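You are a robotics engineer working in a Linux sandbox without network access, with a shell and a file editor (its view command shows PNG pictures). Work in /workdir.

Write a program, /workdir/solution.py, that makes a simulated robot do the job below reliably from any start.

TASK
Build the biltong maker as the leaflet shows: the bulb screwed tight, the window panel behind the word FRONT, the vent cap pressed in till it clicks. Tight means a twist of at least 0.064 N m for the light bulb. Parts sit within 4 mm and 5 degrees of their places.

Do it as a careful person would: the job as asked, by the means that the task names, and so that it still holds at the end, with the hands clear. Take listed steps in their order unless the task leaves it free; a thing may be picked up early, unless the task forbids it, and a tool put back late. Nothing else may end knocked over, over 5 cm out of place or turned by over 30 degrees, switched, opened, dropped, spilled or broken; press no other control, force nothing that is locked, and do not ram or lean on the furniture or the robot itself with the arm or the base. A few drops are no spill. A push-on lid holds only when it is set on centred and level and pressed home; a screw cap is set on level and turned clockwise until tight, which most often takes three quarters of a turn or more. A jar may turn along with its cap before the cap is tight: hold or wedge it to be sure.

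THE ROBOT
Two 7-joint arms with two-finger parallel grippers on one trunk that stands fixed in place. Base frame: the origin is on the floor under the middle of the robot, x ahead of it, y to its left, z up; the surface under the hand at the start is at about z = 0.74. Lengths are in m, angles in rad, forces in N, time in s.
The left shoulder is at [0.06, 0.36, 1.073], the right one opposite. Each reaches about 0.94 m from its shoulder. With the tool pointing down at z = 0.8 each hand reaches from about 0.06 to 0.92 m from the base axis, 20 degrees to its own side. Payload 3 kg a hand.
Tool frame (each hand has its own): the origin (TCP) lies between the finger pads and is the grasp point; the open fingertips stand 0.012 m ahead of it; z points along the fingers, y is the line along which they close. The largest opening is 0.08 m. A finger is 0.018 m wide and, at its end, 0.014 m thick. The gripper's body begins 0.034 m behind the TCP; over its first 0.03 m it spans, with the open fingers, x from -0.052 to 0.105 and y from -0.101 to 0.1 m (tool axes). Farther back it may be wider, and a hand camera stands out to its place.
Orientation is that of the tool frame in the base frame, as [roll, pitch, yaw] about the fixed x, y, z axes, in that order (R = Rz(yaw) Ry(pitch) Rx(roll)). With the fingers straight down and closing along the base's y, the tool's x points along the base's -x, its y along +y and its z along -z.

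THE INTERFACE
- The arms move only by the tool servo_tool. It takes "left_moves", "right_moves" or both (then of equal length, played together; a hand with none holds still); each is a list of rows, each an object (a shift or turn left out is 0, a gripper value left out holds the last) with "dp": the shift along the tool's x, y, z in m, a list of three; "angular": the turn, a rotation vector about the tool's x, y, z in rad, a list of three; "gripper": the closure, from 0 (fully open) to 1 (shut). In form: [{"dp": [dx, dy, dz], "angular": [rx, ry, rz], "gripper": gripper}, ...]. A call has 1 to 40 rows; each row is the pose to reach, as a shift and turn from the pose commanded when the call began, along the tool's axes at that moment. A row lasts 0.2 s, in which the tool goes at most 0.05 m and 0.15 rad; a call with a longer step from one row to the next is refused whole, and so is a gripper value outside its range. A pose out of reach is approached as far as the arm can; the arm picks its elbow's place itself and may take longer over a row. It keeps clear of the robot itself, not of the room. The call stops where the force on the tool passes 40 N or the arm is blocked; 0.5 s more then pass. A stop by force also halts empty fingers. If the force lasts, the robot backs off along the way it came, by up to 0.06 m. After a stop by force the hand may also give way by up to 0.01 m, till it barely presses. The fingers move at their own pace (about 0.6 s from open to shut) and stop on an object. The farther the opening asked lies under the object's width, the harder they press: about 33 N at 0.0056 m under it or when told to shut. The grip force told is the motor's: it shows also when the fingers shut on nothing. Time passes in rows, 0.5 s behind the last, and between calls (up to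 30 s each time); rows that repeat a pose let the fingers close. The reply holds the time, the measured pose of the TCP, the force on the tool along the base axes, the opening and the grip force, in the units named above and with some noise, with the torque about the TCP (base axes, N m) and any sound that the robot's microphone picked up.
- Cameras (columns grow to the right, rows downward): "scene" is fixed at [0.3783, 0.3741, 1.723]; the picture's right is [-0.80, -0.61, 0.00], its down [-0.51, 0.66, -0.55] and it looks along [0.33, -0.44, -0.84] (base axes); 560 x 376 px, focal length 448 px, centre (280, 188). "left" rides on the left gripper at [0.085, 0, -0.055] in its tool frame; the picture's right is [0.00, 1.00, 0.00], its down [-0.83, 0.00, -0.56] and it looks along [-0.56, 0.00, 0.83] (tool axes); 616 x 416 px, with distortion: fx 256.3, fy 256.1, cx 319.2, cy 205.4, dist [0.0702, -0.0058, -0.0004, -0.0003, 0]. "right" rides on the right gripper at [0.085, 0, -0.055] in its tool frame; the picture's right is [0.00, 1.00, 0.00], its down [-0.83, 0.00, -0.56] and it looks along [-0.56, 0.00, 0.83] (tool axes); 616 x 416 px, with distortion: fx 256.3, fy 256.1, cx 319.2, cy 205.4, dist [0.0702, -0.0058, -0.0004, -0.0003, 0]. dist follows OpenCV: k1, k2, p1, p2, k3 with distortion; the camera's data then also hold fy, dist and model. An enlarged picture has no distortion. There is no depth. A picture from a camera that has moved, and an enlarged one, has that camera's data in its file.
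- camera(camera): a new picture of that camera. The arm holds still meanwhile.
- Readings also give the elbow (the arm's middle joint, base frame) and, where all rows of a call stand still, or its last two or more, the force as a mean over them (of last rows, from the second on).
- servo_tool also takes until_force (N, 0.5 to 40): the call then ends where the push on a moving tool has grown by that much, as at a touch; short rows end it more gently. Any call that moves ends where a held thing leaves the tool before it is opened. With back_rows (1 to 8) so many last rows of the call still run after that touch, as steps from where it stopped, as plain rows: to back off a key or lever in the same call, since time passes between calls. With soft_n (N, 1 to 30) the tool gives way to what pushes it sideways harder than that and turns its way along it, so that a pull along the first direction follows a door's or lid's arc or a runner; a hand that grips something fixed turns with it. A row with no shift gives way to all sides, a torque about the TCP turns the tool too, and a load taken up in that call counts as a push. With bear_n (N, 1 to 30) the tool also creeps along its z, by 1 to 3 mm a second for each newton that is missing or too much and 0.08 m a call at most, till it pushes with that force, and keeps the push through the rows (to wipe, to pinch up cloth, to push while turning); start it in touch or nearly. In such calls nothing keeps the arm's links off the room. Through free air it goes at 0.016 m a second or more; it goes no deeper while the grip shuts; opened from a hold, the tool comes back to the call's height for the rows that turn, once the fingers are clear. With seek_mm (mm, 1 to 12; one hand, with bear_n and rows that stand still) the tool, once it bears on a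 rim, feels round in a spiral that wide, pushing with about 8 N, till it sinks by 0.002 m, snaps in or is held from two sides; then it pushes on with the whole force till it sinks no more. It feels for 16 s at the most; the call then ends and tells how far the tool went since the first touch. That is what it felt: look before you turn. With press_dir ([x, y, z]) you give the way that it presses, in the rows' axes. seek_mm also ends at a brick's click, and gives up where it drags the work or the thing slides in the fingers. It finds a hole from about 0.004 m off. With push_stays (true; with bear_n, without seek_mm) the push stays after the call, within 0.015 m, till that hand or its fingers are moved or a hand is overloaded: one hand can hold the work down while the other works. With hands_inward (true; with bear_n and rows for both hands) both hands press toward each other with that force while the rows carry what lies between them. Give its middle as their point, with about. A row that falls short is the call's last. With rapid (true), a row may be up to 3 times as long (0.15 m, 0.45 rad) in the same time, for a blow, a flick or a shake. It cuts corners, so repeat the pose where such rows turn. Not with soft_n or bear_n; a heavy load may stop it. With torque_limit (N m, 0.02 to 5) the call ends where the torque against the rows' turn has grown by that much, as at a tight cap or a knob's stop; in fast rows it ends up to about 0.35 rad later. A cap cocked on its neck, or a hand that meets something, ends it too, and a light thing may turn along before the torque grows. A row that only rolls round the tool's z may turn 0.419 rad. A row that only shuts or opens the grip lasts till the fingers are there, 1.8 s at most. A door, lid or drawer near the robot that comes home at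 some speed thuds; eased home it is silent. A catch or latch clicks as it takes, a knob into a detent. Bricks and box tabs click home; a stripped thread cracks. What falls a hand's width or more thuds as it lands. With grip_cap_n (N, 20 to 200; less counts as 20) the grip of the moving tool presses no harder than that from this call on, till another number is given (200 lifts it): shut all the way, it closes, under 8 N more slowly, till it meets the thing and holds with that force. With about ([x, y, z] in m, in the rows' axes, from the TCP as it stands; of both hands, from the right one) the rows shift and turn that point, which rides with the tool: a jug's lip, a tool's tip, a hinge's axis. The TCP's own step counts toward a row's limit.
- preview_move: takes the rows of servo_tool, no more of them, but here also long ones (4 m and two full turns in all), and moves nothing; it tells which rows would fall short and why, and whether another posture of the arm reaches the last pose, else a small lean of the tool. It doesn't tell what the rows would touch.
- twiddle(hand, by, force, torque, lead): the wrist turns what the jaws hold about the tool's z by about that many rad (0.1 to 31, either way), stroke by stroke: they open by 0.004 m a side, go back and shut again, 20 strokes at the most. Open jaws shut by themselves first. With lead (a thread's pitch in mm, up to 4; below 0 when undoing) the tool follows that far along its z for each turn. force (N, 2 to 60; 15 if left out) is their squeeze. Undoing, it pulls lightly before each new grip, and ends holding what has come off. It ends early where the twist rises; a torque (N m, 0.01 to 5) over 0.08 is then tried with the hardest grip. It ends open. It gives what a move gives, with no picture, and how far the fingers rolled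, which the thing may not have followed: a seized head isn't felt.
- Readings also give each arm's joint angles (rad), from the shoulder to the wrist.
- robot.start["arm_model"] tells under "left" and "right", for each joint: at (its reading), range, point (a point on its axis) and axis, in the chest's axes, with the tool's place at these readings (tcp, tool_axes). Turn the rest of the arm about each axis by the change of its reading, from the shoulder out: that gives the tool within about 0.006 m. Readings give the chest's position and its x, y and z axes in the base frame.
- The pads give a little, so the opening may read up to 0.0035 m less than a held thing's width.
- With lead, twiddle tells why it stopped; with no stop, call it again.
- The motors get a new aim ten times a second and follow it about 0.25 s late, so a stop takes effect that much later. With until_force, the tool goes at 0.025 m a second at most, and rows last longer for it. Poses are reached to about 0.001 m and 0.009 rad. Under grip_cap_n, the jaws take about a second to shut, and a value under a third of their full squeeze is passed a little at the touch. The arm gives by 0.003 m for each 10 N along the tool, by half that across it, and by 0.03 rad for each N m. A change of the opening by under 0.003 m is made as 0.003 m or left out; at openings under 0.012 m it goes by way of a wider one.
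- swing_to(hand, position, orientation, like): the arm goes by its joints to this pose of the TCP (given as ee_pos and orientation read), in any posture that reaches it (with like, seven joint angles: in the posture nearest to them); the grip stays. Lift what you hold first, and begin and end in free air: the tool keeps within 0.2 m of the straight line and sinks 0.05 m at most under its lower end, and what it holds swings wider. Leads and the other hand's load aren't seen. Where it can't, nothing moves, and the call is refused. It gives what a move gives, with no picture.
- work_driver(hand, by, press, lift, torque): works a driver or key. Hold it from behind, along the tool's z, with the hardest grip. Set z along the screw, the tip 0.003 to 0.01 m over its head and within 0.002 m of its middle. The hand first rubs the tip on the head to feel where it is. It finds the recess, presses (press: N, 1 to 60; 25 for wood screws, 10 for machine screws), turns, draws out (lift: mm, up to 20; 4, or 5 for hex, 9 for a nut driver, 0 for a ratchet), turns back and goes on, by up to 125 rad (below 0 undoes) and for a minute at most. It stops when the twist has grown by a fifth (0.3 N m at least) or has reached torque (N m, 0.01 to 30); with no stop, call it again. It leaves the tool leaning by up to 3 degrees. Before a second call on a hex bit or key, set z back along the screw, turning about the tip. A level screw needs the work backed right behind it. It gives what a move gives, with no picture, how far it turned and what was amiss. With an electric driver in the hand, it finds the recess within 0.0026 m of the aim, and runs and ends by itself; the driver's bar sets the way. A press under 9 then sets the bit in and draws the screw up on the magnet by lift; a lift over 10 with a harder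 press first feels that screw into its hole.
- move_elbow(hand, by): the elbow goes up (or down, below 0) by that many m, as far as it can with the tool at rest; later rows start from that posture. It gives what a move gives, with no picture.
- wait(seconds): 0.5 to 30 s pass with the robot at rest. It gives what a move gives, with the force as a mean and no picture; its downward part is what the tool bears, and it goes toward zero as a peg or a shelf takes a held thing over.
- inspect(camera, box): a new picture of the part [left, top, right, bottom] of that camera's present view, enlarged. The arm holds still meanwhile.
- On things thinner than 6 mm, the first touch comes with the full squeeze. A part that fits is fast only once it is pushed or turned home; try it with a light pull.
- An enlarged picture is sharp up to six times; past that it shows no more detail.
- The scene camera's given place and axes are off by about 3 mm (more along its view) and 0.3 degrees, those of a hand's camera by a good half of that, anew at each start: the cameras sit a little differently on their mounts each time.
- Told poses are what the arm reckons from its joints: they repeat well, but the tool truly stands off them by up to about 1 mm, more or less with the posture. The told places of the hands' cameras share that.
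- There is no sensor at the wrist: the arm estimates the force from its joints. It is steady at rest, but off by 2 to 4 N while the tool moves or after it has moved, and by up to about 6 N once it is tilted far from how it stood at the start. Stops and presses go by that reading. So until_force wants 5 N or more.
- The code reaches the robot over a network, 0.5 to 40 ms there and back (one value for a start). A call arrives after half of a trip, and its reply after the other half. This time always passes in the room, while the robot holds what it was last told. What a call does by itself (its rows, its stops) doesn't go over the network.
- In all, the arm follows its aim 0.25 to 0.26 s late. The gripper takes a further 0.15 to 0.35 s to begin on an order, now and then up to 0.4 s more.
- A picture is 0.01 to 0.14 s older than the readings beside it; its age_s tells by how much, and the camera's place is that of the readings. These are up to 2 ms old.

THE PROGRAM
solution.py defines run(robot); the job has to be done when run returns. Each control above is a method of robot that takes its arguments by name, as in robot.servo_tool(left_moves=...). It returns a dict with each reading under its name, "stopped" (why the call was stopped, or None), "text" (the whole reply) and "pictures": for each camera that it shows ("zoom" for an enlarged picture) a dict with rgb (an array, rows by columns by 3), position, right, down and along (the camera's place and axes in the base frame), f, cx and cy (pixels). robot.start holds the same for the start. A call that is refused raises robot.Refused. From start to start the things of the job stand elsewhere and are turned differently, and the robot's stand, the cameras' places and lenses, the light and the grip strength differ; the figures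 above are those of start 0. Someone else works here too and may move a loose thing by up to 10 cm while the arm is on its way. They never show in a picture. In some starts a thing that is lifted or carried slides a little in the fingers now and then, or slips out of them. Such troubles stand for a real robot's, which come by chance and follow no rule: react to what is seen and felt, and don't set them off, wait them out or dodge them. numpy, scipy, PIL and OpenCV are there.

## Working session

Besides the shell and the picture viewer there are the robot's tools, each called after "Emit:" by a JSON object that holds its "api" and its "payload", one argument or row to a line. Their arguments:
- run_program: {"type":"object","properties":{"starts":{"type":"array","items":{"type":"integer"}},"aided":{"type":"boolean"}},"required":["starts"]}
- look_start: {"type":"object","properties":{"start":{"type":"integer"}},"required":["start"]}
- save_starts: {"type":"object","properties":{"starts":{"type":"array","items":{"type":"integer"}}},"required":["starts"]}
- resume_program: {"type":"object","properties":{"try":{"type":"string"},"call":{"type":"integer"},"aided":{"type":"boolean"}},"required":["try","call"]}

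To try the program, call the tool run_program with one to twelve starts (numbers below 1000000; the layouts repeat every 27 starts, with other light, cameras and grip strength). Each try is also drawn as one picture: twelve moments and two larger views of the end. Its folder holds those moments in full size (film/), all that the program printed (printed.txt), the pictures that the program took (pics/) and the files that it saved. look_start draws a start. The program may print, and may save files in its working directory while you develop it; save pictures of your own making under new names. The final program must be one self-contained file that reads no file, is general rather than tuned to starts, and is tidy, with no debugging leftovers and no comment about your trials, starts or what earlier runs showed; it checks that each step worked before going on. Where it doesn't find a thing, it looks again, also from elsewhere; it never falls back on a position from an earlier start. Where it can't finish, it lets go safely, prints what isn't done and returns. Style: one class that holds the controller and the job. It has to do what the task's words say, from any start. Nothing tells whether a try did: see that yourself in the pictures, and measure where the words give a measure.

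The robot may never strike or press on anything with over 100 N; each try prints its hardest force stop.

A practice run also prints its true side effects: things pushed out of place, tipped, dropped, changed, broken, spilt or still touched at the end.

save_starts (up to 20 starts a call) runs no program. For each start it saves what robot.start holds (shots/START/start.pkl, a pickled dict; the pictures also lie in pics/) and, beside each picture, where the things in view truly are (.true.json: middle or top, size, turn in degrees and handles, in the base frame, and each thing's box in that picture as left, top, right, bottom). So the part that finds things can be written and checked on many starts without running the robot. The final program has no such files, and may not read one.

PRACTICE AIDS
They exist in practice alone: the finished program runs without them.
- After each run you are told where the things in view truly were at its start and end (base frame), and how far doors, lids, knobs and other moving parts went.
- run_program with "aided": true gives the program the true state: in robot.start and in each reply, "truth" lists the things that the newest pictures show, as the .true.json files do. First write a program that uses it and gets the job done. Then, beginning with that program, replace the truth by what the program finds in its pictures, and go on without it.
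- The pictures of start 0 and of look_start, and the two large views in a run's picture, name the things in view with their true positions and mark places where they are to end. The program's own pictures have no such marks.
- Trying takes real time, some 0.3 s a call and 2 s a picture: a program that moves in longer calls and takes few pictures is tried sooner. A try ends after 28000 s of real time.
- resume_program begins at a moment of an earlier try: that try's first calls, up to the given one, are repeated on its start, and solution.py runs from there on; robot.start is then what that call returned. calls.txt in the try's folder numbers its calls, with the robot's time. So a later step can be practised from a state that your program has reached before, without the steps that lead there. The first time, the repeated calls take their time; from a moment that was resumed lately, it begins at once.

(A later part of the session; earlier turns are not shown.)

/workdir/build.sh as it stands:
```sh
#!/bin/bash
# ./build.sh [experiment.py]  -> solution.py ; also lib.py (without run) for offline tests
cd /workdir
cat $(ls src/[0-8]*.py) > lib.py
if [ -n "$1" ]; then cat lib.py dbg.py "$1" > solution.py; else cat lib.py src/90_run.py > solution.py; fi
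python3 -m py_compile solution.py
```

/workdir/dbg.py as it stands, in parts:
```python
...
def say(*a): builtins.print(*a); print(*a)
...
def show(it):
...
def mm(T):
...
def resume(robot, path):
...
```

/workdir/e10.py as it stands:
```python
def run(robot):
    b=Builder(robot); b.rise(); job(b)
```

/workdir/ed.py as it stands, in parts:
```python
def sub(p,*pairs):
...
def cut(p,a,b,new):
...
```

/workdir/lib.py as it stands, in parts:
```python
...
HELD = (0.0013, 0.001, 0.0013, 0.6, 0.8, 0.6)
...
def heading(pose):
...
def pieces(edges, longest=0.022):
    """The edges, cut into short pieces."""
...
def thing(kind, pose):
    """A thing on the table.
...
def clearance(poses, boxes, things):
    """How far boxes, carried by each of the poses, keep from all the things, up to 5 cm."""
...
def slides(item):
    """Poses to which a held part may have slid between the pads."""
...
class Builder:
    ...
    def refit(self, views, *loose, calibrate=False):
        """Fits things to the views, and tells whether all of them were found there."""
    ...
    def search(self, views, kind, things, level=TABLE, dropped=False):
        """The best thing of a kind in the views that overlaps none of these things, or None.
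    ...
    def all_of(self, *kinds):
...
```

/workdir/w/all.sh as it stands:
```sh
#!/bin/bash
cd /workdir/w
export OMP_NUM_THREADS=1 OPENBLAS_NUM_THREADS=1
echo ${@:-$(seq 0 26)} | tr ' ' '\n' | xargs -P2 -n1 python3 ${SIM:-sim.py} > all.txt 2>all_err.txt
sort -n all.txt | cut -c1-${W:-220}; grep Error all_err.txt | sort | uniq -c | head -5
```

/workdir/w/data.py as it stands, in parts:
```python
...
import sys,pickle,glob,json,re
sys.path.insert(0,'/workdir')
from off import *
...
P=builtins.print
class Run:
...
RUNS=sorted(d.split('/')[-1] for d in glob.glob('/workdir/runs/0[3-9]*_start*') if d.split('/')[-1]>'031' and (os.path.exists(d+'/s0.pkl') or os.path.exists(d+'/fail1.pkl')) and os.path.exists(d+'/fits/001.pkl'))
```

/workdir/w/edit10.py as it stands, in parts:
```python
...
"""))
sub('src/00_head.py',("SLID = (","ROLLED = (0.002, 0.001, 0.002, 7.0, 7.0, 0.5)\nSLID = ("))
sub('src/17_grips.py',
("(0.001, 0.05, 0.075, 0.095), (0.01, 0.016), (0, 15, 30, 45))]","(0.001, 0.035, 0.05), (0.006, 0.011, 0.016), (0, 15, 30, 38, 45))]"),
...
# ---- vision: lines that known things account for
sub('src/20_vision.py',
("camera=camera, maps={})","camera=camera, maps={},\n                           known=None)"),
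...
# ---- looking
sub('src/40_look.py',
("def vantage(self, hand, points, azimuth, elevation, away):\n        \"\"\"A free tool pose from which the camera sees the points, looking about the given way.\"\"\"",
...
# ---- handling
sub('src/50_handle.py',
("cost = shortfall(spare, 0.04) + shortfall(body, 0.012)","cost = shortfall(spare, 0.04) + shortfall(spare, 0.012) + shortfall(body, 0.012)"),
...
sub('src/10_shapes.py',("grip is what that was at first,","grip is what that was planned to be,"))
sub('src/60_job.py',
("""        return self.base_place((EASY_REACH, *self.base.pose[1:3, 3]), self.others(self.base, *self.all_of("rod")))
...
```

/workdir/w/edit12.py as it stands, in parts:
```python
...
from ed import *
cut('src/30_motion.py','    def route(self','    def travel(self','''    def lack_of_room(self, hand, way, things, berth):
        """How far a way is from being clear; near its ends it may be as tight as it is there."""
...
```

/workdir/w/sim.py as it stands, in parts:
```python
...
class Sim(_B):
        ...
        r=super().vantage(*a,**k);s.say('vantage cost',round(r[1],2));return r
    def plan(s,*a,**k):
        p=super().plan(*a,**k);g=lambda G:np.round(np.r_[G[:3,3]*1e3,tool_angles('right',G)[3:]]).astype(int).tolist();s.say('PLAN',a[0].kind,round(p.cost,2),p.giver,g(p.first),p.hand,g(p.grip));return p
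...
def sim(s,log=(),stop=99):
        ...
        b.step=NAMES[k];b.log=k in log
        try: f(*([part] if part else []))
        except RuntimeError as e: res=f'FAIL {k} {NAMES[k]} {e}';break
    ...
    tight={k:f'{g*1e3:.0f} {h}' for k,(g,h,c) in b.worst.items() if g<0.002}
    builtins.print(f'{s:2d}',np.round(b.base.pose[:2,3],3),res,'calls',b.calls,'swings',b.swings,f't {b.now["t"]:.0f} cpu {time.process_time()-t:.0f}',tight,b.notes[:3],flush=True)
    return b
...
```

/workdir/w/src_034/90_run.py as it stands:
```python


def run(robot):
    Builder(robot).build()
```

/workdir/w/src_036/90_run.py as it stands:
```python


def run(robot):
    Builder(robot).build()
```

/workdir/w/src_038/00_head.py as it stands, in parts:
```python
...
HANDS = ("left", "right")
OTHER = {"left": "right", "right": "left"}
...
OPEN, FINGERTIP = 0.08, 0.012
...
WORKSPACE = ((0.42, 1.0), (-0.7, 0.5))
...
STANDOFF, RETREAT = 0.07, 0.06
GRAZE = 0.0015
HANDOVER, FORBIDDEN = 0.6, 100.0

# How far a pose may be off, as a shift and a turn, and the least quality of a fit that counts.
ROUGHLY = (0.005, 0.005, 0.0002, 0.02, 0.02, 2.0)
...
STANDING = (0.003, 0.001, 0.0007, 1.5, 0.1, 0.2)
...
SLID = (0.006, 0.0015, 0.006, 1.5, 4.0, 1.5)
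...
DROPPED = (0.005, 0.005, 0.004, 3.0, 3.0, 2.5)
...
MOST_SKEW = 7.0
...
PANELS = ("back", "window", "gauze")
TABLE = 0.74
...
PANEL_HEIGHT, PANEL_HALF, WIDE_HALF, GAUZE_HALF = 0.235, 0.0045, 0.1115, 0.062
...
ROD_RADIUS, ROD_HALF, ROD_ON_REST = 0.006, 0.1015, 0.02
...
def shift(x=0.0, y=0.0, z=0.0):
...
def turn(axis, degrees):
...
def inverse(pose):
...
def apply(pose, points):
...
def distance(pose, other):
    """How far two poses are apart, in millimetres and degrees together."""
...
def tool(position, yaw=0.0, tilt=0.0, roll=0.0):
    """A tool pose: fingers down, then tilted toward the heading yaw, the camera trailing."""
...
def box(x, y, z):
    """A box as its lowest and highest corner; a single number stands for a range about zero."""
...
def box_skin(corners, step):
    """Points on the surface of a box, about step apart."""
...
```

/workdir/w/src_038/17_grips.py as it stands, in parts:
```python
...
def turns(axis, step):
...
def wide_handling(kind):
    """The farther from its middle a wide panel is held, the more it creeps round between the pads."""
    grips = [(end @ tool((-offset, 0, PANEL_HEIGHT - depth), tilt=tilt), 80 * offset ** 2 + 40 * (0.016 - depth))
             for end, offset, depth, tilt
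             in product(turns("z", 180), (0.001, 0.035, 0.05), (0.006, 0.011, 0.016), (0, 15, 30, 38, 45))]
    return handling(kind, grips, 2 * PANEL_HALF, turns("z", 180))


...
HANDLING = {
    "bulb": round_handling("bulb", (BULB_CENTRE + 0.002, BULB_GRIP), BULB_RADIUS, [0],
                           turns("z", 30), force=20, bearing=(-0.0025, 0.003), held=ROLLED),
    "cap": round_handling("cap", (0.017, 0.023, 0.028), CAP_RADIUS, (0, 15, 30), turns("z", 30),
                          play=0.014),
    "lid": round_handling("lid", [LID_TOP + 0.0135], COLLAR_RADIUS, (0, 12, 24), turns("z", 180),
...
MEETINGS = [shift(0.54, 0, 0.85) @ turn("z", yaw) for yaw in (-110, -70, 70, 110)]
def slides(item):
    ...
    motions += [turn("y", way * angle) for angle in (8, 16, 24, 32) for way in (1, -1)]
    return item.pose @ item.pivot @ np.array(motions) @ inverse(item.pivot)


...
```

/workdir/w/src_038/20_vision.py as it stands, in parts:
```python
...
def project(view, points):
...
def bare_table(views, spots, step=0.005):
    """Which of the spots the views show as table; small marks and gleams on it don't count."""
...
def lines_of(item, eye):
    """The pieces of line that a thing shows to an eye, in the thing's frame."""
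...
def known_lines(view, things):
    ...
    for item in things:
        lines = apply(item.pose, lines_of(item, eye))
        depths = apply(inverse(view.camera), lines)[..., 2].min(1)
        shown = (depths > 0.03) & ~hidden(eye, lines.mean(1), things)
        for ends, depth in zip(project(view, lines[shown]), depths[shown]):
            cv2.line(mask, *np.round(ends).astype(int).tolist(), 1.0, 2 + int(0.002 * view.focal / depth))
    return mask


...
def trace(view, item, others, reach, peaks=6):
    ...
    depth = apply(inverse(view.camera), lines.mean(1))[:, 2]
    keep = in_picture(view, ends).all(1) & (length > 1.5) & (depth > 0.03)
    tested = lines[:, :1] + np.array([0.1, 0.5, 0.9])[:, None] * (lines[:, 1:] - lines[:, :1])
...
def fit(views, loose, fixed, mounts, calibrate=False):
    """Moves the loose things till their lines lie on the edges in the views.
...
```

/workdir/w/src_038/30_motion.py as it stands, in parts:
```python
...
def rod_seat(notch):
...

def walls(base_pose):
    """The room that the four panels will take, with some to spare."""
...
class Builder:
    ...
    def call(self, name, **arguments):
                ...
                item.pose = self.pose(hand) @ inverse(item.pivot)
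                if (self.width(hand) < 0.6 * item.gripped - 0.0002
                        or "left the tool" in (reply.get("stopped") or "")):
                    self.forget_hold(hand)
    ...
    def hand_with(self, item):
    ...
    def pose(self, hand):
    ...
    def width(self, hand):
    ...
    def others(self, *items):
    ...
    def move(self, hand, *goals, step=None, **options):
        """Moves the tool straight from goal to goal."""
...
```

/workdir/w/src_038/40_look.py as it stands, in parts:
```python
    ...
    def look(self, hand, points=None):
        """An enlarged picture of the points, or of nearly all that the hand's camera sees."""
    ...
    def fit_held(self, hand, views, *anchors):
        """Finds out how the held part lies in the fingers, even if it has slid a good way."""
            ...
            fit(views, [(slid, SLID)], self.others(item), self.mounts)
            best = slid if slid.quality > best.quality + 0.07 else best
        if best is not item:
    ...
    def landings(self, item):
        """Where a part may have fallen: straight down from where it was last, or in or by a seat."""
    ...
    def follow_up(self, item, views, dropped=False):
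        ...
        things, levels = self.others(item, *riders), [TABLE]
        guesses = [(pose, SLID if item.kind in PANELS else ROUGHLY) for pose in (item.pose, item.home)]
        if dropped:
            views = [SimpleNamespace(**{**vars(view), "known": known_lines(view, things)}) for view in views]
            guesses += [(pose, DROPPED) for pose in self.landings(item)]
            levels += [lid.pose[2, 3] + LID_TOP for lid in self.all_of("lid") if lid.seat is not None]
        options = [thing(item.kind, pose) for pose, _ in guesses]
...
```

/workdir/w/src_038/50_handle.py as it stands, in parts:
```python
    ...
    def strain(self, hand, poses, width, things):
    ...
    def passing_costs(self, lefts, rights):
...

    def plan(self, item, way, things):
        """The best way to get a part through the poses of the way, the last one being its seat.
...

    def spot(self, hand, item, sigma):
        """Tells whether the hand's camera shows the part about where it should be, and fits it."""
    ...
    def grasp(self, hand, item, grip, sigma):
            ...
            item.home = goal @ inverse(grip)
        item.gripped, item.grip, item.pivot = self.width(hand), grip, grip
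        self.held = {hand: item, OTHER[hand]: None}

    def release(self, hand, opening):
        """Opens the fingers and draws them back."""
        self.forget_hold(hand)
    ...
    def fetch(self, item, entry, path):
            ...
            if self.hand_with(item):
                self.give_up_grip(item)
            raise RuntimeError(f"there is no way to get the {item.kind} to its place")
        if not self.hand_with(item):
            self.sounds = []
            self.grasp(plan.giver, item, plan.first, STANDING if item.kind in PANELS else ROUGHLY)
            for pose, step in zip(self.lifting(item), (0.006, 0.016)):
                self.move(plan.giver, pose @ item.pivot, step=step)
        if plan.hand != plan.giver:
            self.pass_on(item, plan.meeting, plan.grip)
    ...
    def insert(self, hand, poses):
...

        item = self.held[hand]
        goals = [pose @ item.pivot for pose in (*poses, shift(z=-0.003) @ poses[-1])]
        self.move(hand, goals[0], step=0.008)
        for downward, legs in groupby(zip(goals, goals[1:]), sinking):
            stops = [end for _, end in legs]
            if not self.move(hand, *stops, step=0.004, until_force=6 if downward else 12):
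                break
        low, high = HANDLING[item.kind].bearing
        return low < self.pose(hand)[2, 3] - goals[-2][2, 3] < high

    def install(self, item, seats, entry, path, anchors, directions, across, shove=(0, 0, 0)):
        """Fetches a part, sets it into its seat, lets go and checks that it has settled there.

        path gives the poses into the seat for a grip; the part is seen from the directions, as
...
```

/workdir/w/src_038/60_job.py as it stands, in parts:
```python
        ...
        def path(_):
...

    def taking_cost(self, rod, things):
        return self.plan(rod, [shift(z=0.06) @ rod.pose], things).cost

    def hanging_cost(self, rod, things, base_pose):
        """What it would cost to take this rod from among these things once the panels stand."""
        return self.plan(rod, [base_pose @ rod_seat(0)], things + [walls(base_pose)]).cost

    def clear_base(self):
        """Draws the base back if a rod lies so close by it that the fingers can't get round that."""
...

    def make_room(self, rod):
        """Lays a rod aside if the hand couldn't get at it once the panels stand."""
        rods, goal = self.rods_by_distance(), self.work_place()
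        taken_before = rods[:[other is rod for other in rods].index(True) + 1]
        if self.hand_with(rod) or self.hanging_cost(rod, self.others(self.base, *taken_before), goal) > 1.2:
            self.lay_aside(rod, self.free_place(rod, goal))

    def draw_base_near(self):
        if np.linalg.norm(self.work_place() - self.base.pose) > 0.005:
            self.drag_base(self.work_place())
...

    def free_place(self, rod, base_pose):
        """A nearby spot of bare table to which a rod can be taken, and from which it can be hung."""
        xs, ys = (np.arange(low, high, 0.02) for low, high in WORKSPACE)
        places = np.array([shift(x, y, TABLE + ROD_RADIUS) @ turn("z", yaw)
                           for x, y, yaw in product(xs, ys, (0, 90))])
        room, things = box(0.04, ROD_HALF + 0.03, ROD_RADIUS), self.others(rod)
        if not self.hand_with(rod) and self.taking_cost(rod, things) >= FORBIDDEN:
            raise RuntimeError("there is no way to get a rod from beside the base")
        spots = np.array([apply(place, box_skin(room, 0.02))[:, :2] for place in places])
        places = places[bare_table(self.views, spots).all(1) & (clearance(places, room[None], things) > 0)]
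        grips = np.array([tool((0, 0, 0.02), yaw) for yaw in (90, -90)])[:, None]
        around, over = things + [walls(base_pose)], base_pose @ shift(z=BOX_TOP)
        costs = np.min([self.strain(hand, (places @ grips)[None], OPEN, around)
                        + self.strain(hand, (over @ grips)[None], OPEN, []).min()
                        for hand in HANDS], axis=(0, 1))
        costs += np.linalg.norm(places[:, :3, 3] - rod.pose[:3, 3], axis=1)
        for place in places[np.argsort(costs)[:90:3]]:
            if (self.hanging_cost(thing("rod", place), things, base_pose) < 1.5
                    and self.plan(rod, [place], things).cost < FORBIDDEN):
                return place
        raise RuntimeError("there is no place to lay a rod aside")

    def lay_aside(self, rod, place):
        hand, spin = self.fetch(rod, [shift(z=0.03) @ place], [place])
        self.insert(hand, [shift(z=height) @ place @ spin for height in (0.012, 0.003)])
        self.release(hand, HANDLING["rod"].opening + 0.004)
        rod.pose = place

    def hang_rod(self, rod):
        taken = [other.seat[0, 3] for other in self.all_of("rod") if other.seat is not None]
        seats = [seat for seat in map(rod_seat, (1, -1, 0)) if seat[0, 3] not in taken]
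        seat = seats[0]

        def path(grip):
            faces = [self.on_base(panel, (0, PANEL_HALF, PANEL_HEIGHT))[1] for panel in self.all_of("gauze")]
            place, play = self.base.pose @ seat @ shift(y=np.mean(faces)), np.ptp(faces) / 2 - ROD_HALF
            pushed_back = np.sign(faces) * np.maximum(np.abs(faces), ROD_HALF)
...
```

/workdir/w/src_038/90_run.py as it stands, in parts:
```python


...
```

```bash
cd /workdir && cat > w/edit13.py <<'E'
import sys; sys.path.insert(0,'/workdir')
from ed import *
sub('src/00_head.py',("GRAZE = 0.0015\n","GRAZE = 0.0015\nLEAST_DEPTH = 0.01\n"))
sub('src/20_vision.py',("(length > 1.5) & (depth > 0.03)","(length > 1.5) & (depth > LEAST_DEPTH)"))
sub('src/17_grips.py',
("""    grips = [(end @ tool((-offset, 0, PANEL_HEIGHT - depth), tilt=tilt), 80 * offset ** 2 + 40 * (0.016 - depth))
             for end, offset, depth, tilt
             in product(turns("z", 180), (0.001, 0.035, 0.05), (0.006, 0.011, 0.016), (0, 15, 30, 38, 45))]
""","""    holds = product((0.001, 0.035, 0.05), (0.006, 0.011, 0.016, 0.02, 0.024), (0, 15, 30, 38, 45))
    grips = [(end @ tool((-offset, 0, PANEL_HEIGHT - depth), tilt=tilt),
              80 * offset ** 2 + 1700 * (0.024 - depth) ** 2)
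             for end, (offset, depth, tilt) in product(turns("z", 180), holds)]
"""),
("""    return item.pose @ item.pivot @ np.array(motions) @ inverse(item.pivot)
""","""    sunk = [shift(z=-depth) @ item.pose for depth in (0.018, 0.027)]
    return [*(item.pose @ item.pivot @ np.array(motions) @ inverse(item.pivot)), *sunk]
"""))
sub('src/30_motion.py',
("""                if (self.width(hand) < 0.6 * item.gripped - 0.0002
""","""                if (self.width(hand) < min(HANDLING[item.kind].width, 2 * PANEL_HALF) / 2
"""))
cut('src/50_handle.py','    def plan(self','    def spot(self','''    def taking_costs(self, hand, item, grips, things):
        """For each grip, the cost of taking a part from where it is."""
        poses = [item.pose @ grips @ shift(z=-STANDOFF), item.pose @ grips,
                 *self.lifting(item)[:, None] @ grips]
        return self.strain(hand, np.array(poses), HANDLING[item.kind].opening, things)

    def placing_costs(self, hand, item, grips, way, things):
        """For each spin and grip, the cost of taking a part through the poses of the way."""
        poses = np.array(way)[:, None, None] @ HANDLING[item.kind].spins[:, None] @ grips
        poses = np.concatenate([poses, poses[-1:] @ shift(z=-RETREAT / 2)])
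        return self.strain(hand, poses, HANDLING[item.kind].opening, things)

    def plan(self, item, way, things):
        """The best way to get a part through the poses of the way, the last one being its seat.

        It gives the cost, the hand and grip that take the part, the hand and grip that place it,
        and the spin with which it goes into the seat.
        """
        how, holder = HANDLING[item.kind], self.hand_with(item)
        grips, costs = how.grips, how.costs
        if holder:
            grips, costs = np.array([item.pivot, *grips]), np.r_[0, costs]
            take = {hand: np.full(len(grips), np.inf) for hand in HANDS}
            take[holder][0] = 0
        else:
            take = {hand: self.taking_costs(hand, item, grips, things) for hand in HANDS}
        place = {hand: self.placing_costs(hand, item, grips, way, things) for hand in HANDS}
        plans = []
        for giver, taker in (*zip(HANDS, HANDS), *OTHER.items()):
            if giver == taker:
                link = np.where(np.eye(len(grips)), 0, np.inf)[None]
            elif item.kind in PANELS and min(plan.cost for plan in plans) > HANDOVER:
                both = self.passing_costs(grips, grips)
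                link = HANDOVER + costs + (both if giver == "left" else both.transpose(0, 2, 1))
            else:
                break
            total = (costs + take[giver])[:, None] + link + place[taker].min(0)
            meeting, first, second = np.unravel_index(total.argmin(), total.shape)
            plans.append(SimpleNamespace(
                cost=total.min(), giver=giver, first=grips[first], meeting=MEETINGS[meeting],
                hand=taker, grip=grips[second], spin=how.spins[place[taker][:, second].argmin()]))
        return min(plans, key=lambda plan: plan.cost)

''')
sub('src/50_handle.py',
("item.gripped, item.grip, item.pivot = self.width(hand), grip, grip","item.grip = item.pivot = grip"),
("""    def release(self, hand, opening):
""","""    def lift(self, hand):
        """Lifts the held part; a panel that lags behind in the fingers is let down again."""
        item = self.held[hand]
        first, *rest = self.lifting(item) @ item.pivot
        self.move(hand, first, step=0.006)
        if item.kind in PANELS:
            self.fit_held(hand, [self.look(hand)])
            if distance(item.pivot, item.grip) > MOST_SKEW:
                self.set_down(hand)
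                raise RuntimeError(f"the {item.kind} slid in the fingers")
        self.move(hand, *rest, step=0.016)

    def release(self, hand, opening):
"""),
("""            for pose, step in zip(self.lifting(item), (0.006, 0.016)):
                self.move(plan.giver, pose @ item.pivot, step=step)
""","""            self.lift(plan.giver)
"""),
("""                self.give_up_grip(item)
            raise""","""                self.give_up_grip(item)
            elif item.kind == "rod":
                self.lay_aside(item, self.base.pose)
            raise"""))
sub('src/40_look.py',
("""        guesses = [(pose, SLID if item.kind in PANELS else ROUGHLY) for pose in (item.pose, item.home)]
""","""        sigma = STANDING if item.kind in PANELS else ROUGHLY
        guesses = [(item.pose, sigma), (item.home, sigma)]
"""),
("""            guesses += [(pose, DROPPED) for pose in self.landings(item)]
""","""            guesses += [(pose, DROPPED) for pose in (item.pose, item.home, *self.landings(item))]
"""))
cut('src/60_job.py','    def taking_cost(self','    def clear_base','''    def taking_cost(self, rod, things):
        return self.plan(rod, [shift(z=0.06) @ rod.pose], things).cost

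    def hanging_cost(self, rod, things, base_pose):
        """What it would cost to take this rod from among these things once the panels stand."""
        return self.plan(rod, rod_way(base_pose), things + [walls(base_pose)]).cost

''')
cut('src/60_job.py','    def make_room(self','    def draw_base_near','''    def make_room(self, rod):
        """Lays a rod aside if the hand couldn't get at it once the panels stand."""
        rods, goal = self.rods_by_distance(), self.work_place()
        taken_before = rods[:[other is rod for other in rods].index(True) + 1]
        things = self.others(self.base, *taken_before)
        if self.hand_with(rod) or self.hanging_cost(rod, things, goal) > AWKWARD:
            self.lay_aside(rod, goal)

''')
cut('src/60_job.py','    def free_place(self','    def hang_rod','''    def free_place(self, rod, base_pose):
        """A nearby spot of bare table to which a rod can be taken, and from which it can be hung."""
        xs, ys = (np.arange(low, high, 0.02) for low, high in WORKSPACE)
        places = np.array([shift(x, y, TABLE + ROD_RADIUS) @ turn("z", yaw)
                           for x, y, yaw in product(xs, ys, (0, 90))])
        room, things = box(0.04, ROD_HALF + 0.03, ROD_RADIUS), self.others(rod)
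        spots = np.array([apply(place, box_skin(room, 0.02))[:, :2] for place in places])
        bare = bare_table(self.views, spots).all(1)
        places = places[bare & (clearance(places, room[None], things) > 0)]
        how, later = HANDLING["rod"], self.others(rod, self.base) + [walls(base_pose)]
        plain = places @ np.array([tool((0, 0, 0.01), yaw) for yaw in (90, -90)])[:, None]
        laying, hanging = [], []
        for hand in HANDS:
            there = self.strain(hand, plain[None], OPEN, things + later[-1:]).min(0)
            taking = (how.costs + self.taking_costs(hand, rod, how.grips, things)).min()
            placing = how.costs + self.placing_costs(hand, rod, how.grips, rod_way(base_pose), later)
            laying.append(there + {None: taking, hand: 0}.get(self.hand_with(rod), FORBIDDEN))
            hanging.append(there + placing.min())
        away = np.linalg.norm(places[:, :3, 3] - rod.pose[:3, 3], axis=1)
        rough = np.min(laying, 0) + np.min(hanging, 0) + away
        options = [(self.hanging_cost(thing("rod", places[i]), later[:-1], base_pose)
                    + self.plan(rod, [shift(z=0.03) @ places[i], places[i]], things).cost + away[i], i)
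                   for i in np.argsort(rough)[:15:3] if rough[i] < FORBIDDEN]
        if not options or min(options)[0] >= FORBIDDEN:
            raise RuntimeError("there is no place to lay a rod aside")
        return places[min(options)[1]]

    def lay_aside(self, rod, base_pose):
        """Lays a rod where it can be taken from when the box stands at the given pose."""
        place = self.free_place(rod, base_pose)
        hand, spin = self.fetch(rod, [shift(z=0.03) @ place], [place])
        self.insert(hand, [shift(z=height) @ place @ spin for height in (0.012, 0.003)])
        self.release(hand, HANDLING["rod"].opening + 0.004)
        rod.pose = rod.home = place

''')
sub('src/30_motion.py',('''def walls(base_pose):''','''def rod_way(base_pose):
    """Poses that a rod has to get to if it may come to hang in any notch."""
    return [base_pose @ shift(z=up) @ rod_seat(notch) for notch in (1, -1) for up in (0.05, 0)]


def walls(base_pose):'''))
sub('src/00_head.py',("HANDOVER, FORBIDDEN = 0.6, 100.0","HANDOVER, AWKWARD, FORBIDDEN = 0.6, 2.0, 100.0"))
E
python3 w/edit13.py && ./build.sh && cat > w/c1.py <<'E'
from data import *
for name,ns in (('038_start94',(17,20)),('038_start95',(18,20)),('038_start96',(23,)),('038_start99',(18,)),('038_start87',(22,20))):
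    R=Run(name)
    for n in ns:
        v,loose,fixed,m=R.fit(n);p=loose[0][0].pose;fit(v,loose,fixed,m);P(name,n,show(loose[0][0]),mm(inverse(p)@loose[0][0].pose))
P(len(HANDLING['back'].grips))
import collections
P(sorted({(round(abs(g[0,3])*1e3),round(235-g[2,3]*1e3),round(np.degrees(np.arccos(-g[2,2]))),round(c,2)) for g,c in zip(HANDLING['back'].grips,HANDLING['back'].costs) if c<1.2 and g[0,3]<0 and g[0,0]<0}).__repr__().replace('np.float64','').replace(' ',''))
E
cd w && OMP_NUM_THREADS=1 python3 c1.py
```

```text
  File "/workdir/w/edit13.py", line 69
    ""","""    def lift(self, hand):
        ^^^^^^^^^^^^^^^^^^^^^^^^^^^^
SyntaxError: invalid syntax. Perhaps you forgot a comma?
python3.13: can't open file '/workdir/w/c1.py': [Errno 2] No such file or directory
```

```bash
cd /workdir && python3 - <<'E'
s=open('w/edit13.py').read()
a=s.index('""","""    def lift(self, hand):'); b=s.index('"""),',s.index('    def release(self, hand, opening):',a))
new=s[a+7:b].replace("        self.move(hand, *rest, step=0.016)\n","        for pose in rest:\n            self.move(hand, pose, step=0.016)\n")
s=s[:a]+'""",'+"'''"+new+"'''),"+s[b+5:]
open('w/edit13.py','w').write(s)
E
python3 w/edit13.py && ./build.sh && cat > w/c1.py <<'E'
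from data import *
for name,ns in (('038_start94',(17,20)),('038_start95',(18,20)),('038_start96',(23,)),('038_start99',(18,)),('038_start87',(22,20))):
    R=Run(name)
    for n in ns:
        v,loose,fixed,m=R.fit(n);p=loose[0][0].pose;fit(v,loose,fixed,m);P(name,n,show(loose[0][0]),mm(inverse(p)@loose[0][0].pose))
P(len(HANDLING['back'].grips))
P(sorted({(round(abs(g[0,3])*1e3),round(235-g[2,3]*1e3),round(np.degrees(np.arccos(-g[2,2]))),round(float(c),2)) for g,c in zip(HANDLING['back'].grips,HANDLING['back'].costs) if c<1.2 and g[0,3]<0 and g[0,0]<0}).__repr__().replace(' ',''))
E
cd w && OMP_NUM_THREADS=1 python3 c1.py
```

```text
038_start94 17 back [0.542  0.0002 0.8512] ypr [-70.37  -0.03   0.24] q 0.00 [-0. -0.  0.]mm [ 0. -0. -0.]deg
038_start94 20 back [ 0.5406 -0.0012  0.8499] ypr [-69.89  -0.07  -0.03] q 0.00 [0. 0. 0.]mm [-0. -0.  0.]deg
038_start95 18 back [0.7988 0.3774 0.7476] ypr [-22.53   0.03  -1.87] q 0.00 [-0.  0.  0.]mm [-0. -0.  0.]deg
038_start95 20 back [0.7992 0.3782 0.7474] ypr [-22.54  -0.05  -1.64] q 0.00 [0. 0. 0.]mm [-0. -0. -0.]deg
038_start96 23 back [0.5405 0.0011 0.8503] ypr [-70.06   0.76  -0.02] q 0.00 [ 0.  0. -0.]mm [-0.  0. -0.]deg
038_start99 18 back [0.54   0.0001 0.8497] ypr [-69.82   0.21   0.07] q 0.00 [ 0. -0.  0.]mm [ 0. -0.  0.]deg
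038_start87 22 back [0.7778 0.4264 0.7687] ypr [15.55  4.47 -0.1 ] q 0.00 [ 0. -0.  0.]mm [ 0.  0. -0.]deg
038_start87 20 back [0.7943 0.4303 0.7477] ypr [15.92  0.01 -1.86] q 0.53 [0.5 0.  0. ]mm [-0.04  0.   -0.  ]deg
166
[(1,6,0,0.55),(1,6,15,0.55),(1,11,0,0.29),(1,11,15,0.29),(1,16,0,0.11),(1,16,15,0.17),(1,20,0,0.03),(1,20,15,0.57),(1,24,0,0.0),(35,6,0,0.65),(35,6,15,0.65),(35,6,30,0.65),(35,6,38,0.65),(35,6,45,0.76),(35,11,0,0.39),(35,11,15,0.39),(35,11,30,0.39),(35,11,38,0.55),(35,16,0,0.21),(35,16,15,0.21),(35,16,30,0.4),(35,20,0,0.13),(35,20,15,0.13),(35,20,30,1.02),(35,24,0,0.1),(35,24,15,0.33),(50,6,0,0.75),(50,6,15,0.75),(50,6,30,0.75),(50,6,38,0.75),(50,6,45,0.86),(50,11,0,0.49),(50,11,15,0.49),(50,11,30,0.49),(50,11,38,0.66),(50,16,0,0.31),(50,16,15,0.31),(50,16,30,0.51),(50,20,0,0.23),(50,20,15,0.23),(50,20,30,1.12),(50,24,0,0.2),(50,24,15,0.43)]
```

```bash
cd /workdir && python3 - <<'E'
from ed import *
sub('src/20_vision.py',("""    lines = apply(item.pose, lines_of(item, eye))
    ends = project(view, lines)
""","""    lines = apply(item.pose, lines_of(item, eye))
    near = np.linalg.norm(lines.mean(1) - eye, axis=1) < 0.05
    lines = np.concatenate([lines[~near], pieces(lines[near], 0.006)])
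    ends = project(view, lines)
"""))
E
./build.sh; cd w && OMP_NUM_THREADS=1 python3 c1.py | head -8
```

```text
038_start94 17 back [0.5415 0.0017 0.8512] ypr [-70.32  -0.     0.24] q 0.67 [-1.5  0.1 -0. ]mm [0.   0.02 0.05]deg
038_start94 20 back [ 0.5401 -0.      0.8499] ypr [-69.92  -0.06  -0.05] q 0.65 [-1.2 -0.1 -0. ]mm [-0.01  0.01 -0.03]deg
038_start95 18 back [0.7987 0.3775 0.7475] ypr [-22.54   0.02  -1.86] q 0.71 [-0.2  0.1  0. ]mm [ 0.01 -0.   -0.01]deg
038_start95 20 back [0.7991 0.3782 0.7474] ypr [-22.54  -0.05  -1.61] q 0.75 [-0.1  0.   0. ]mm [ 0.03 -0.   -0.  ]deg
038_start96 23 back [0.5401 0.0022 0.8504] ypr [-70.05   0.75  -0.02] q 0.59 [-1.1 -0.   0. ]mm [-0.   -0.01  0.  ]deg
038_start99 18 back [0.5392 0.002  0.8496] ypr [-69.75   0.4    0.02] q 0.65 [-2.1 -0.1 -0.1]mm [-0.05  0.19  0.07]deg
038_start87 22 back [0.7791 0.4268 0.7686] ypr [15.55  4.47 -0.06] q 0.64 [ 1.4  0.1 -0. ]mm [ 0.05  0.01 -0.  ]deg
038_start87 20 back [0.7945 0.4304 0.7477] ypr [15.92  0.02 -1.83] q 0.77 [0.7 0.1 0. ]mm [-0.01  0.   -0.01]deg
```

```bash
cd /workdir/w && cat > c2.py <<'E'
from data import *
import off
for name in [r for r in RUNS if r>='037']:
    R=Run(name);last=None;out=[]
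    for l in R.log:
        m=re.match(r'\s*\[(\d+)\] fit(\d+) ',l)
        if m: last=int(m[2])
        m=re.search(r'GRIP (back|window|gauze)',l)
        if m:
            v,loose,fixed,mounts=R.fit(last);item=loose[0][0];fit(v,loose,fixed,mounts)
            item.pivot=grip=inverse(item.pose)@v[0].tool
            fit(v,[(item,HELD)],fixed,mounts);best=item;q=[]
            for pose in slides(item):
                s=thing(item.kind,pose);s.pivot=item.pivot;fit(v,[(s,SLID)],fixed,mounts);q.append(s.quality)
                best=s if s.quality>best.quality+.07 else best
            out.append(f'{item.kind[0]} {item.quality:.2f}/{max(q):.2f} d{distance(inverse(best.pose)@v[0].tool,grip):.0f}')
    P(name,' | '.join(out),flush=True)
E
OMP_NUM_THREADS=1 python3 c2.py
```

```text
037_start86 b 0.73/0.73 d0 | w 0.73/0.74 d0 | g 0.51/0.56 d0 | g 0.56/0.57 d1
037_start87 b 0.65/0.67 d0
037_start88 b 0.69/0.70 d1 | b 0.73/0.73 d0 | w 0.72/0.71 d1 | g 0.65/0.68 d1 | g 0.60/0.60 d0 | g 0.63/0.63 d0
037_start89 b 0.69/0.69 d0 | w 0.70/0.73 d0 | g 0.61/0.62 d0 | g 0.62/0.61 d0
037_start90 b 0.62/0.71 d1 | b 0.66/0.66 d0 | b 0.75/0.75 d0
037_start91 b 0.73/0.74 d0 | b 0.65/0.65 d0 | b 0.74/0.77 d0 | b 0.60/0.61 d0 | b 0.60/0.68 d10 | b 0.59/0.60 d0 | b 0.42/0.48 d0
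037_start92 b 0.68/0.69 d0 | w 0.69/0.70 d0 | g 0.70/0.70 d0 | g 0.60/0.60 d0
037_start93 
038_start87 b 0.77/0.78 d0 | b 0.76/0.78 d0 | w 0.50/0.64 d1 | g 0.62/0.63 d0 | g 0.51/0.52 d0 | g 0.59/0.69 d31
038_start90 b 0.63/0.72 d3 | b 0.77/0.77 d0 | w 0.66/0.66 d0 | g 0.64/0.64 d0 | g 0.68/0.68 d0 | g 0.48/0.55 d0
038_start91 b 0.67/0.67 d0
038_start93 b 0.73/0.74 d0 | b 0.76/0.76 d0 | w 0.68/0.74 d0 | g 0.53/0.66 d21 | g 0.54/0.55 d0 | g 0.66/0.66 d0
038_start94 b 0.64/0.64 d0
038_start95 
038_start96 b 0.69/0.69 d0
038_start97 b 0.76/0.77 d0 | w 0.74/0.76 d0 | g 0.57/0.61 d0 | g 0.53/0.57 d0 | g 0.61/0.61 d1
038_start98 b 0.67/0.68 d0 | w 0.72/0.73 d0 | g 0.52/0.54 d0 | g 0.55/0.55 d0
038_start99 b 0.65/0.65 d0 | b 0.61/0.61 d0 | w 0.51/0.70 d3 | g 0.72/0.71 d0 | g 0.58/0.63 d0 | g 0.59/0.59 d0
```

```bash
cd /workdir && cat > e18.py <<'E'
def run(robot):
    b = resume(robot, '/workdir/runs/038_start91/s8.pkl'); item = b.all_of('back')[0]
    grip = tool((-0.035, 0, PANEL_HEIGHT - 0.016), tilt=15)
    item.pivot = item.grip = grip; item.pose = b.pose('left') @ inverse(grip); b.held['left'] = item
    say(show(item)); v = b.look('left'); p = item.pose
    b.refit([v], (item, HELD)); say(show(item))
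    for pose in slides(item):
        s = thing(item.kind, pose); s.pivot = item.pivot; fit([v], [(s, SLID)], b.others(item), b.mounts); say('   ', show(s))
E
./build.sh e18.py
```

```text
(no output)
```

Emit:
{"api": "resume_program", "payload": {
  "try": "038_start91",
  "call": 138,
  "aided": true
}}

```text
start 91: the program ran to its end; ended at 365 s after 1 calls; force stops 0; side effects: bd back is still touched; picture: runs/040_start91/film.png
truly, at the start (base frame, m): back panel middle [0.763, 0.291, 0.866], turned -6.0 degrees; window panel middle [0.752, 0.188, 0.866], turned -6.0 degrees; gauze panel middle [0.758, 0.245, 0.865], turned -6.0 degrees; gauze panel middle [0.747, 0.142, 0.865], turned -6.0 degrees; drip pan middle [0.665, -0.429, 0.749], turned -93.0 degrees; hanging rod middle [0.573, -0.264, 0.746], turned 89.0 degrees; hanging rod middle [0.631, -0.12, 0.76], turned -90.0 degrees; hanging rod middle [0.666, -0.12, 0.76], turned -90.0 degrees; vented lid middle [0.85, -0.408, 0.758], turned -87.0 degrees; light bulb middle [0.585, 0.036, 0.78], turned -101.0 degrees; vent cap middle [0.663, -0.278, 0.752], turned -86.0 degrees; bulb stand middle [0.585, 0.036, 0.752], turned -101.0 degrees; panel holder middle [0.754, 0.21, 0.758], turned -96.0 degrees; rod rest middle [0.63, -0.12, 0.75], turned -90.0 degrees
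truly, at the end (base frame, m): back panel middle [0.762, 0.293, 0.894], turned -6.0 degrees; window panel middle [0.752, 0.188, 0.866], turned -6.0 degrees; gauze panel middle [0.758, 0.245, 0.865], turned -6.0 degrees; gauze panel middle [0.747, 0.142, 0.865], turned -6.0 degrees; drip pan middle [0.772, -0.139, 0.867], turned -90.0 degrees; hanging rod middle [0.573, -0.264, 0.746], turned 89.0 degrees; hanging rod middle [0.679, -0.6, 0.746], turned 180.0 degrees; hanging rod middle [0.679, -0.661, 0.746], turned 180.0 degrees; vented lid middle [0.85, -0.408, 0.758], turned -87.0 degrees; vent cap middle [0.663, -0.278, 0.752], turned -86.0 degrees; grooved base middle [0.771, -0.14, 0.804], turned -90.0 degrees; rod rest middle [0.632, -0.12, 0.75], turned -90.0 degrees; panel holder middle [0.754, 0.21, 0.758], turned -96.0 degrees; bulb stand middle [0.585, 0.036, 0.752], turned -101.0 degrees; leaflet middle [1.095, -0.314, 0.873], turned -89.0 degrees
back [0.7622 0.2909 0.7875] ypr [-6.13  0.1  -1.36] q 0.53
back [0.7626 0.2911 0.7875] ypr [-6.02  0.14 -1.21] q 0.44
    back [0.763  0.2904 0.7803] ypr [-6.32 -0.38 -1.28] q 0.48
    back [0.7589 0.2901 0.7791] ypr [-5.94  0.02 -1.61] q 0.49
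    back [0.7736 0.2924 0.7884] ypr [-6.22 -1.97 -0.46] q 0.33
    back [0.7585 0.2909 0.7756] ypr [-6.03  0.81 -1.43] q 0.71
    back [0.7346 0.2979 0.7849] ypr [-6.33  7.4  -0.23] q 0.55
    back [0.7792 0.2898 0.786 ] ypr [-6.07 -4.63 -1.13] q 0.53
    back [0.7035 0.2993 0.7858] ypr [-6.57 16.04 -0.79] q 0.40
    back [0.7993 0.2918 0.7993] ypr [-6.28 -9.88  0.03] q 0.41
    back [0.6762 0.3014 0.7903] ypr [-6.73 23.68 -1.09] q 0.41
    back [0.847  0.2824 0.8225] ypr [ -6.24 -23.49  -1.18] q 0.15
    back [0.6456 0.3049 0.8004] ypr [-6.56 31.54 -0.99] q 0.38
    back [0.8707 0.2803 0.8394] ypr [ -5.9  -31.41  -1.3 ] q 0.18
    back [0.7561 0.2915 0.7744] ypr [-6.05  1.41 -1.34] q 0.71
    back [0.7559 0.2913 0.7708] ypr [-6.16  1.89 -1.21] q 0.63
```

```bash
cd /workdir && python3 - <<'E'
from ed import *
sub('src/40_look.py',("best.quality + 0.07 else best","best.quality + 0.2 / len(views) else best"))
E
./build.sh && w/all.sh 6 9 10 7 17 5
```

```text
 5 [ 0.695 -0.12 ] ok calls 342 swings 18 t 655 cpu 68 {} []
 6 [0.795 0.03 ] FAIL 4 room2 there is no place to lay a rod aside calls 36 swings 2 t 63 cpu 35 {} []
 7 [ 0.775 -0.104] ok calls 396 swings 14 t 744 cpu 82 {} []
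 9 [ 0.781 -0.108] ok calls 383 swings 16 t 721 cpu 77 {} []
10 [ 0.769 -0.138] ok calls 395 swings 27 t 729 cpu 90 {} []
17 [0.695 0.03 ] ok calls 332 swings 8 t 650 cpu 76 {} []
```

```bash
cd /workdir/w && cat > c3.py <<'E'
from sim import *
import off
P=builtins.print
class S(Sim):
    def free_place(s,rod,base_pose):
        P('free_place',np.round(rod.pose[:3,3],3),np.round(base_pose[:3,3],3))
        how,later=HANDLING['rod'],s.others(rod,s.base)+[walls(base_pose)]
        for h in HANDS:
            P('  ',h,'take',(how.costs+s.taking_costs(h,rod,how.grips,s.others(rod))).min().round(2),'place',(how.costs+s.placing_costs(h,rod,how.grips,rod_way(base_pose),later)).min().round(2),
              [(how.costs+s.placing_costs(h,rod,how.grips,[base_pose@shift(z=.05)@rod_seat(n),base_pose@rod_seat(n)],later)).min().round(2) for n in (1,0,-1)])
        s.log=True
        try: r=super().free_place(rod,base_pose)
        finally: s.log=False
        P('  ->',np.round(r[:3,3],2),heading(r));return r
import sim as m;m.Sim=S
for a in sys.argv[1:]: m.sim(int(a),stop=5)
E
OMP_NUM_THREADS=1 python3 c3.py 6 2>&1 | sed 's/np.float64//g' | cut -c1-150
```

```text
free_place [0.597 0.045 0.76 ] [0.769 0.06  0.74 ]
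   left take 0.0 place 1.49 [(0.54), (0.23), (0.51)]
   right take 0.0 place 109.25 [(102.68), (0.68), (0.89)]
    PLAN rod 1.6 left [0, 60, 6, -90, 0, 0] left [0, 60, 6, -90, 0, 0]
    PLAN rod 0.37 left [0, 0, 6, -90, 0, 0] left [0, 0, 6, -90, 0, 0]
    PLAN rod 1.6 left [0, 60, 6, -90, 0, 0] left [0, 60, 6, -90, 0, 0]
    PLAN rod 0.37 left [0, 0, 6, -90, 0, 0] left [0, 0, 6, -90, 0, 0]
    PLAN rod 1.6 left [0, 60, 6, -90, 0, 0] left [0, 60, 6, -90, 0, 0]
    PLAN rod 0.37 left [0, 0, 6, -90, 0, 0] left [0, 0, 6, -90, 0, 0]
    PLAN rod 1.6 left [0, 60, 6, -90, 0, 0] left [0, 60, 6, -90, 0, 0]
    PLAN rod 0.44 left [0, 0, 6, -90, 0, 0] left [0, 0, 6, -90, 0, 0]
    PLAN rod 1.6 left [0, 60, 6, -90, 0, 0] left [0, 60, 6, -90, 0, 0]
    PLAN rod 0.57 left [0, 30, 6, -90, 0, 0] left [0, 30, 6, -90, 0, 0]
  -> [ 0.58 -0.18  0.75] 0.0
free_place [0.632 0.044 0.76 ] [0.769 0.06  0.74 ]
   left take 0.0 place 1.49 [(0.54), (0.23), (0.51)]
   right take 0.0 place 109.25 [(102.68), (0.68), (0.89)]
    PLAN rod 1.6 left [0, 60, 6, -90, 0, 0] left [0, 60, 6, -90, 0, 0]
    PLAN rod 0.39 left [0, 0, 6, -90, 0, 0] left [0, 0, 6, -90, 0, 0]
    PLAN rod 1.6 left [0, 60, 6, -90, 0, 0] left [0, 60, 6, -90, 0, 0]
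    PLAN rod 0.37 left [0, 0, 6, -90, 0, 0] left [0, 0, 6, -90, 0, 0]
    PLAN rod 1.6 left [0, 60, 6, -90, 0, 0] left [0, 60, 6, -90, 0, 0]
    PLAN rod 0.44 left [0, 0, 6, -90, 0, 0] left [0, 0, 6, -90, 0, 0]
    PLAN rod 1.6 left [0, 60, 6, -90, 0, 0] left [0, 60, 6, -90, 0, 0]
    PLAN rod 0.59 left [0, -30, 6, -90, 0, 0] left [0, -30, 6, -90, 0, 0]
  -> [0.58 0.44 0.75] 0.0
free_place [0.667 0.043 0.76 ] [0.769 0.06  0.74 ]
   left take 0.01 place 1.49 [(0.54), (0.23), (0.51)]
   right take 0.01 place 109.25 [(102.68), (0.68), (0.89)]
 6 [0.795 0.03 ] FAIL 4 room2 there is no place to lay a rod aside calls 36 swings 2 t 63 cpu 43 {} []
```

```bash
cd /workdir && cat > w/edit14.py <<'E'
import sys; sys.path.insert(0,'/workdir')
from ed import *
cut('src/30_motion.py','def rod_way(','def walls(','')
sub('src/00_head.py',("= 0.6, 2.0, 100.0","= 0.6, 1.2, 100.0"))
sub('src/50_handle.py',("self.lay_aside(item, self.base.pose)","self.lay_aside(item, entry + path, self.base.pose)"))
cut('src/60_job.py','    def taking_cost(self','    def clear_base','''    def taking_cost(self, rod, things):
        return self.plan(rod, [shift(z=0.06) @ rod.pose], things).cost

''')
cut('src/60_job.py','    def make_room(self','    def draw_base_near','''    def make_room(self, rod):
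        """Lays a rod aside if the hand couldn't get at it once the panels stand."""
        rods, goal = self.rods_by_distance(), self.work_place()
        taken_before = rods[:[other is rod for other in rods].index(True) + 1]
        way, things = [goal @ rod_seat(0)], self.others(self.base, *taken_before) + [walls(goal)]
        if self.hand_with(rod) or self.plan(rod, way, things).cost > AWKWARD:
            self.lay_aside(rod, way, goal)

''')
cut('src/60_job.py','    def free_place(self','    def hang_rod','''    def free_place(self, rod, way, base_pose):
        """A spot of bare table for a rod, from which it can go the way into a box at this pose."""
        xs, ys = (np.arange(low, high, 0.02) for low, high in WORKSPACE)
        places = np.array([shift(x, y, TABLE + ROD_RADIUS) @ turn("z", yaw)
                           for x, y, yaw in product(xs, ys, (0, 90))])
        room, now = box(0.035, ROD_HALF + 0.025, ROD_RADIUS), self.others(rod)
        spots = np.array([apply(place, box_skin(room, 0.02))[:, :2] for place in places])
        bare = bare_table(self.views, spots).all(1)
        places = places[bare & (clearance(places, room[None], now) > 0)]
        how, later = HANDLING["rod"], self.others(rod, self.base) + [walls(base_pose)]
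        plain = places @ np.array([tool((0, 0, 0.006), yaw) for yaw in (90, -90)])[:, None]
        laying, hanging = [], []
        for hand in HANDS:
            there = self.strain(hand, plain[None], 2 * how.opening, later + [self.base]).min(0)
            taking = (how.costs + self.taking_costs(hand, rod, how.grips, now)).min()
            placing = (how.costs + self.placing_costs(hand, rod, how.grips, way, later)).min()
            laying.append(there + {None: taking, hand: 0}.get(self.hand_with(rod), FORBIDDEN))
            hanging.append(there + placing)
        away = np.linalg.norm(places[:, :3, 3] - rod.pose[:3, 3], axis=1)
        likely = np.argsort(np.min(laying, 0) + np.min(hanging, 0) + away)[:15:3]
        costs = [away[i] + self.plan(rod, [shift(z=0.03) @ places[i], places[i]], now).cost
                 + self.plan(thing("rod", places[i]), way, later).cost for i in likely]
        if min(costs, default=FORBIDDEN) >= FORBIDDEN:
            raise RuntimeError("there is no place to lay a rod aside")
        return places[likely[np.argmin(costs)]]

    def lay_aside(self, rod, way, base_pose):
        place = self.free_place(rod, way, base_pose)
        hand, spin = self.fetch(rod, [shift(z=0.03) @ place], [place])
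        self.insert(hand, [shift(z=height) @ place @ spin for height in (0.012, 0.003)])
        self.release(hand, HANDLING["rod"].opening + 0.004)
        rod.pose = rod.home = place

''')
sub('src/60_job.py',("""        taken = [other.seat[0, 3] for other in self.all_of("rod") if other.seat is not None]
        seats = [seat for seat in map(rod_seat, (1, -1, 0)) if seat[0, 3] not in taken]
        seat = seats[0]
""",'''        """Hangs a rod in the first free pair of notches that it can be got to with ease."""
        def effort(seat):
            way = [self.base.pose @ shift(z=up) @ seat for up in (0.05, 0)]
            return max(self.plan(rod, way, self.others(rod)).cost, AWKWARD)

        taken = [other.seat[0, 3] for other in self.all_of("rod") if other.seat is not None]
        seats = [seat for seat in map(rod_seat, (1, -1, 0)) if seat[0, 3] not in taken]
        seat = min(seats, key=effort)
'''))
E
python3 w/edit14.py && ./build.sh && sed -i 's/^    def plan(s,\*a,\*\*k):/    def lay_aside(s,rod,*a):\n        super().lay_aside(rod,*a);s.notes.append(f"{s.step}>{np.round(rod.pose[:2,3],2)}")\n    def plan(s,*a,**k):/; s/b.notes\[:3\]/b.notes[:5]/; s/        try: f(\*(\[part\] if part else \[\]))/        try:\n            try: f(*([part] if part else []))\n            except RuntimeError as e:\n                b.notes.append(f"{b.step}: {e}");f(*([part] if part else []))/' w/sim.py && w/all.sh 6 9 10 11 7 15
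```

```text
 6 [0.769 0.06 ] ok calls 364 swings 23 t 693 cpu 75 {} ['room1>[ 0.58 -0.16]', 'room2>[0.6  0.46]']
 7 [ 0.775 -0.104] ok calls 402 swings 19 t 748 cpu 80 {} ['room0>[0.58 0.14]', 'room1>[ 0.82 -0.36]', 'room2>[ 0.68 -0.62]']
 9 [ 0.781 -0.108] ok calls 383 swings 16 t 721 cpu 71 {} ['room1>[ 0.58 -0.54]', 'room2>[ 0.72 -0.62]']
10 [ 0.769 -0.138] ok calls 417 swings 36 t 754 cpu 90 {} ['room1>[ 0.68 -0.58]', 'room2>[ 0.68 -0.62]']
11 [0.765 0.056] ok calls 369 swings 28 t 711 cpu 81 {} ['room1>[0.58 0.46]', 'room2>[0.62 0.48]']
15 [ 0.767 -0.148] ok calls 400 swings 25 t 755 cpu 80 {} ['room1>[ 0.68 -0.58]', 'room2>[ 0.68 -0.62]']
```

```bash
cd /workdir && cp -r src w/src_041 && ./build.sh e10.py
```

```text
(no output)
```

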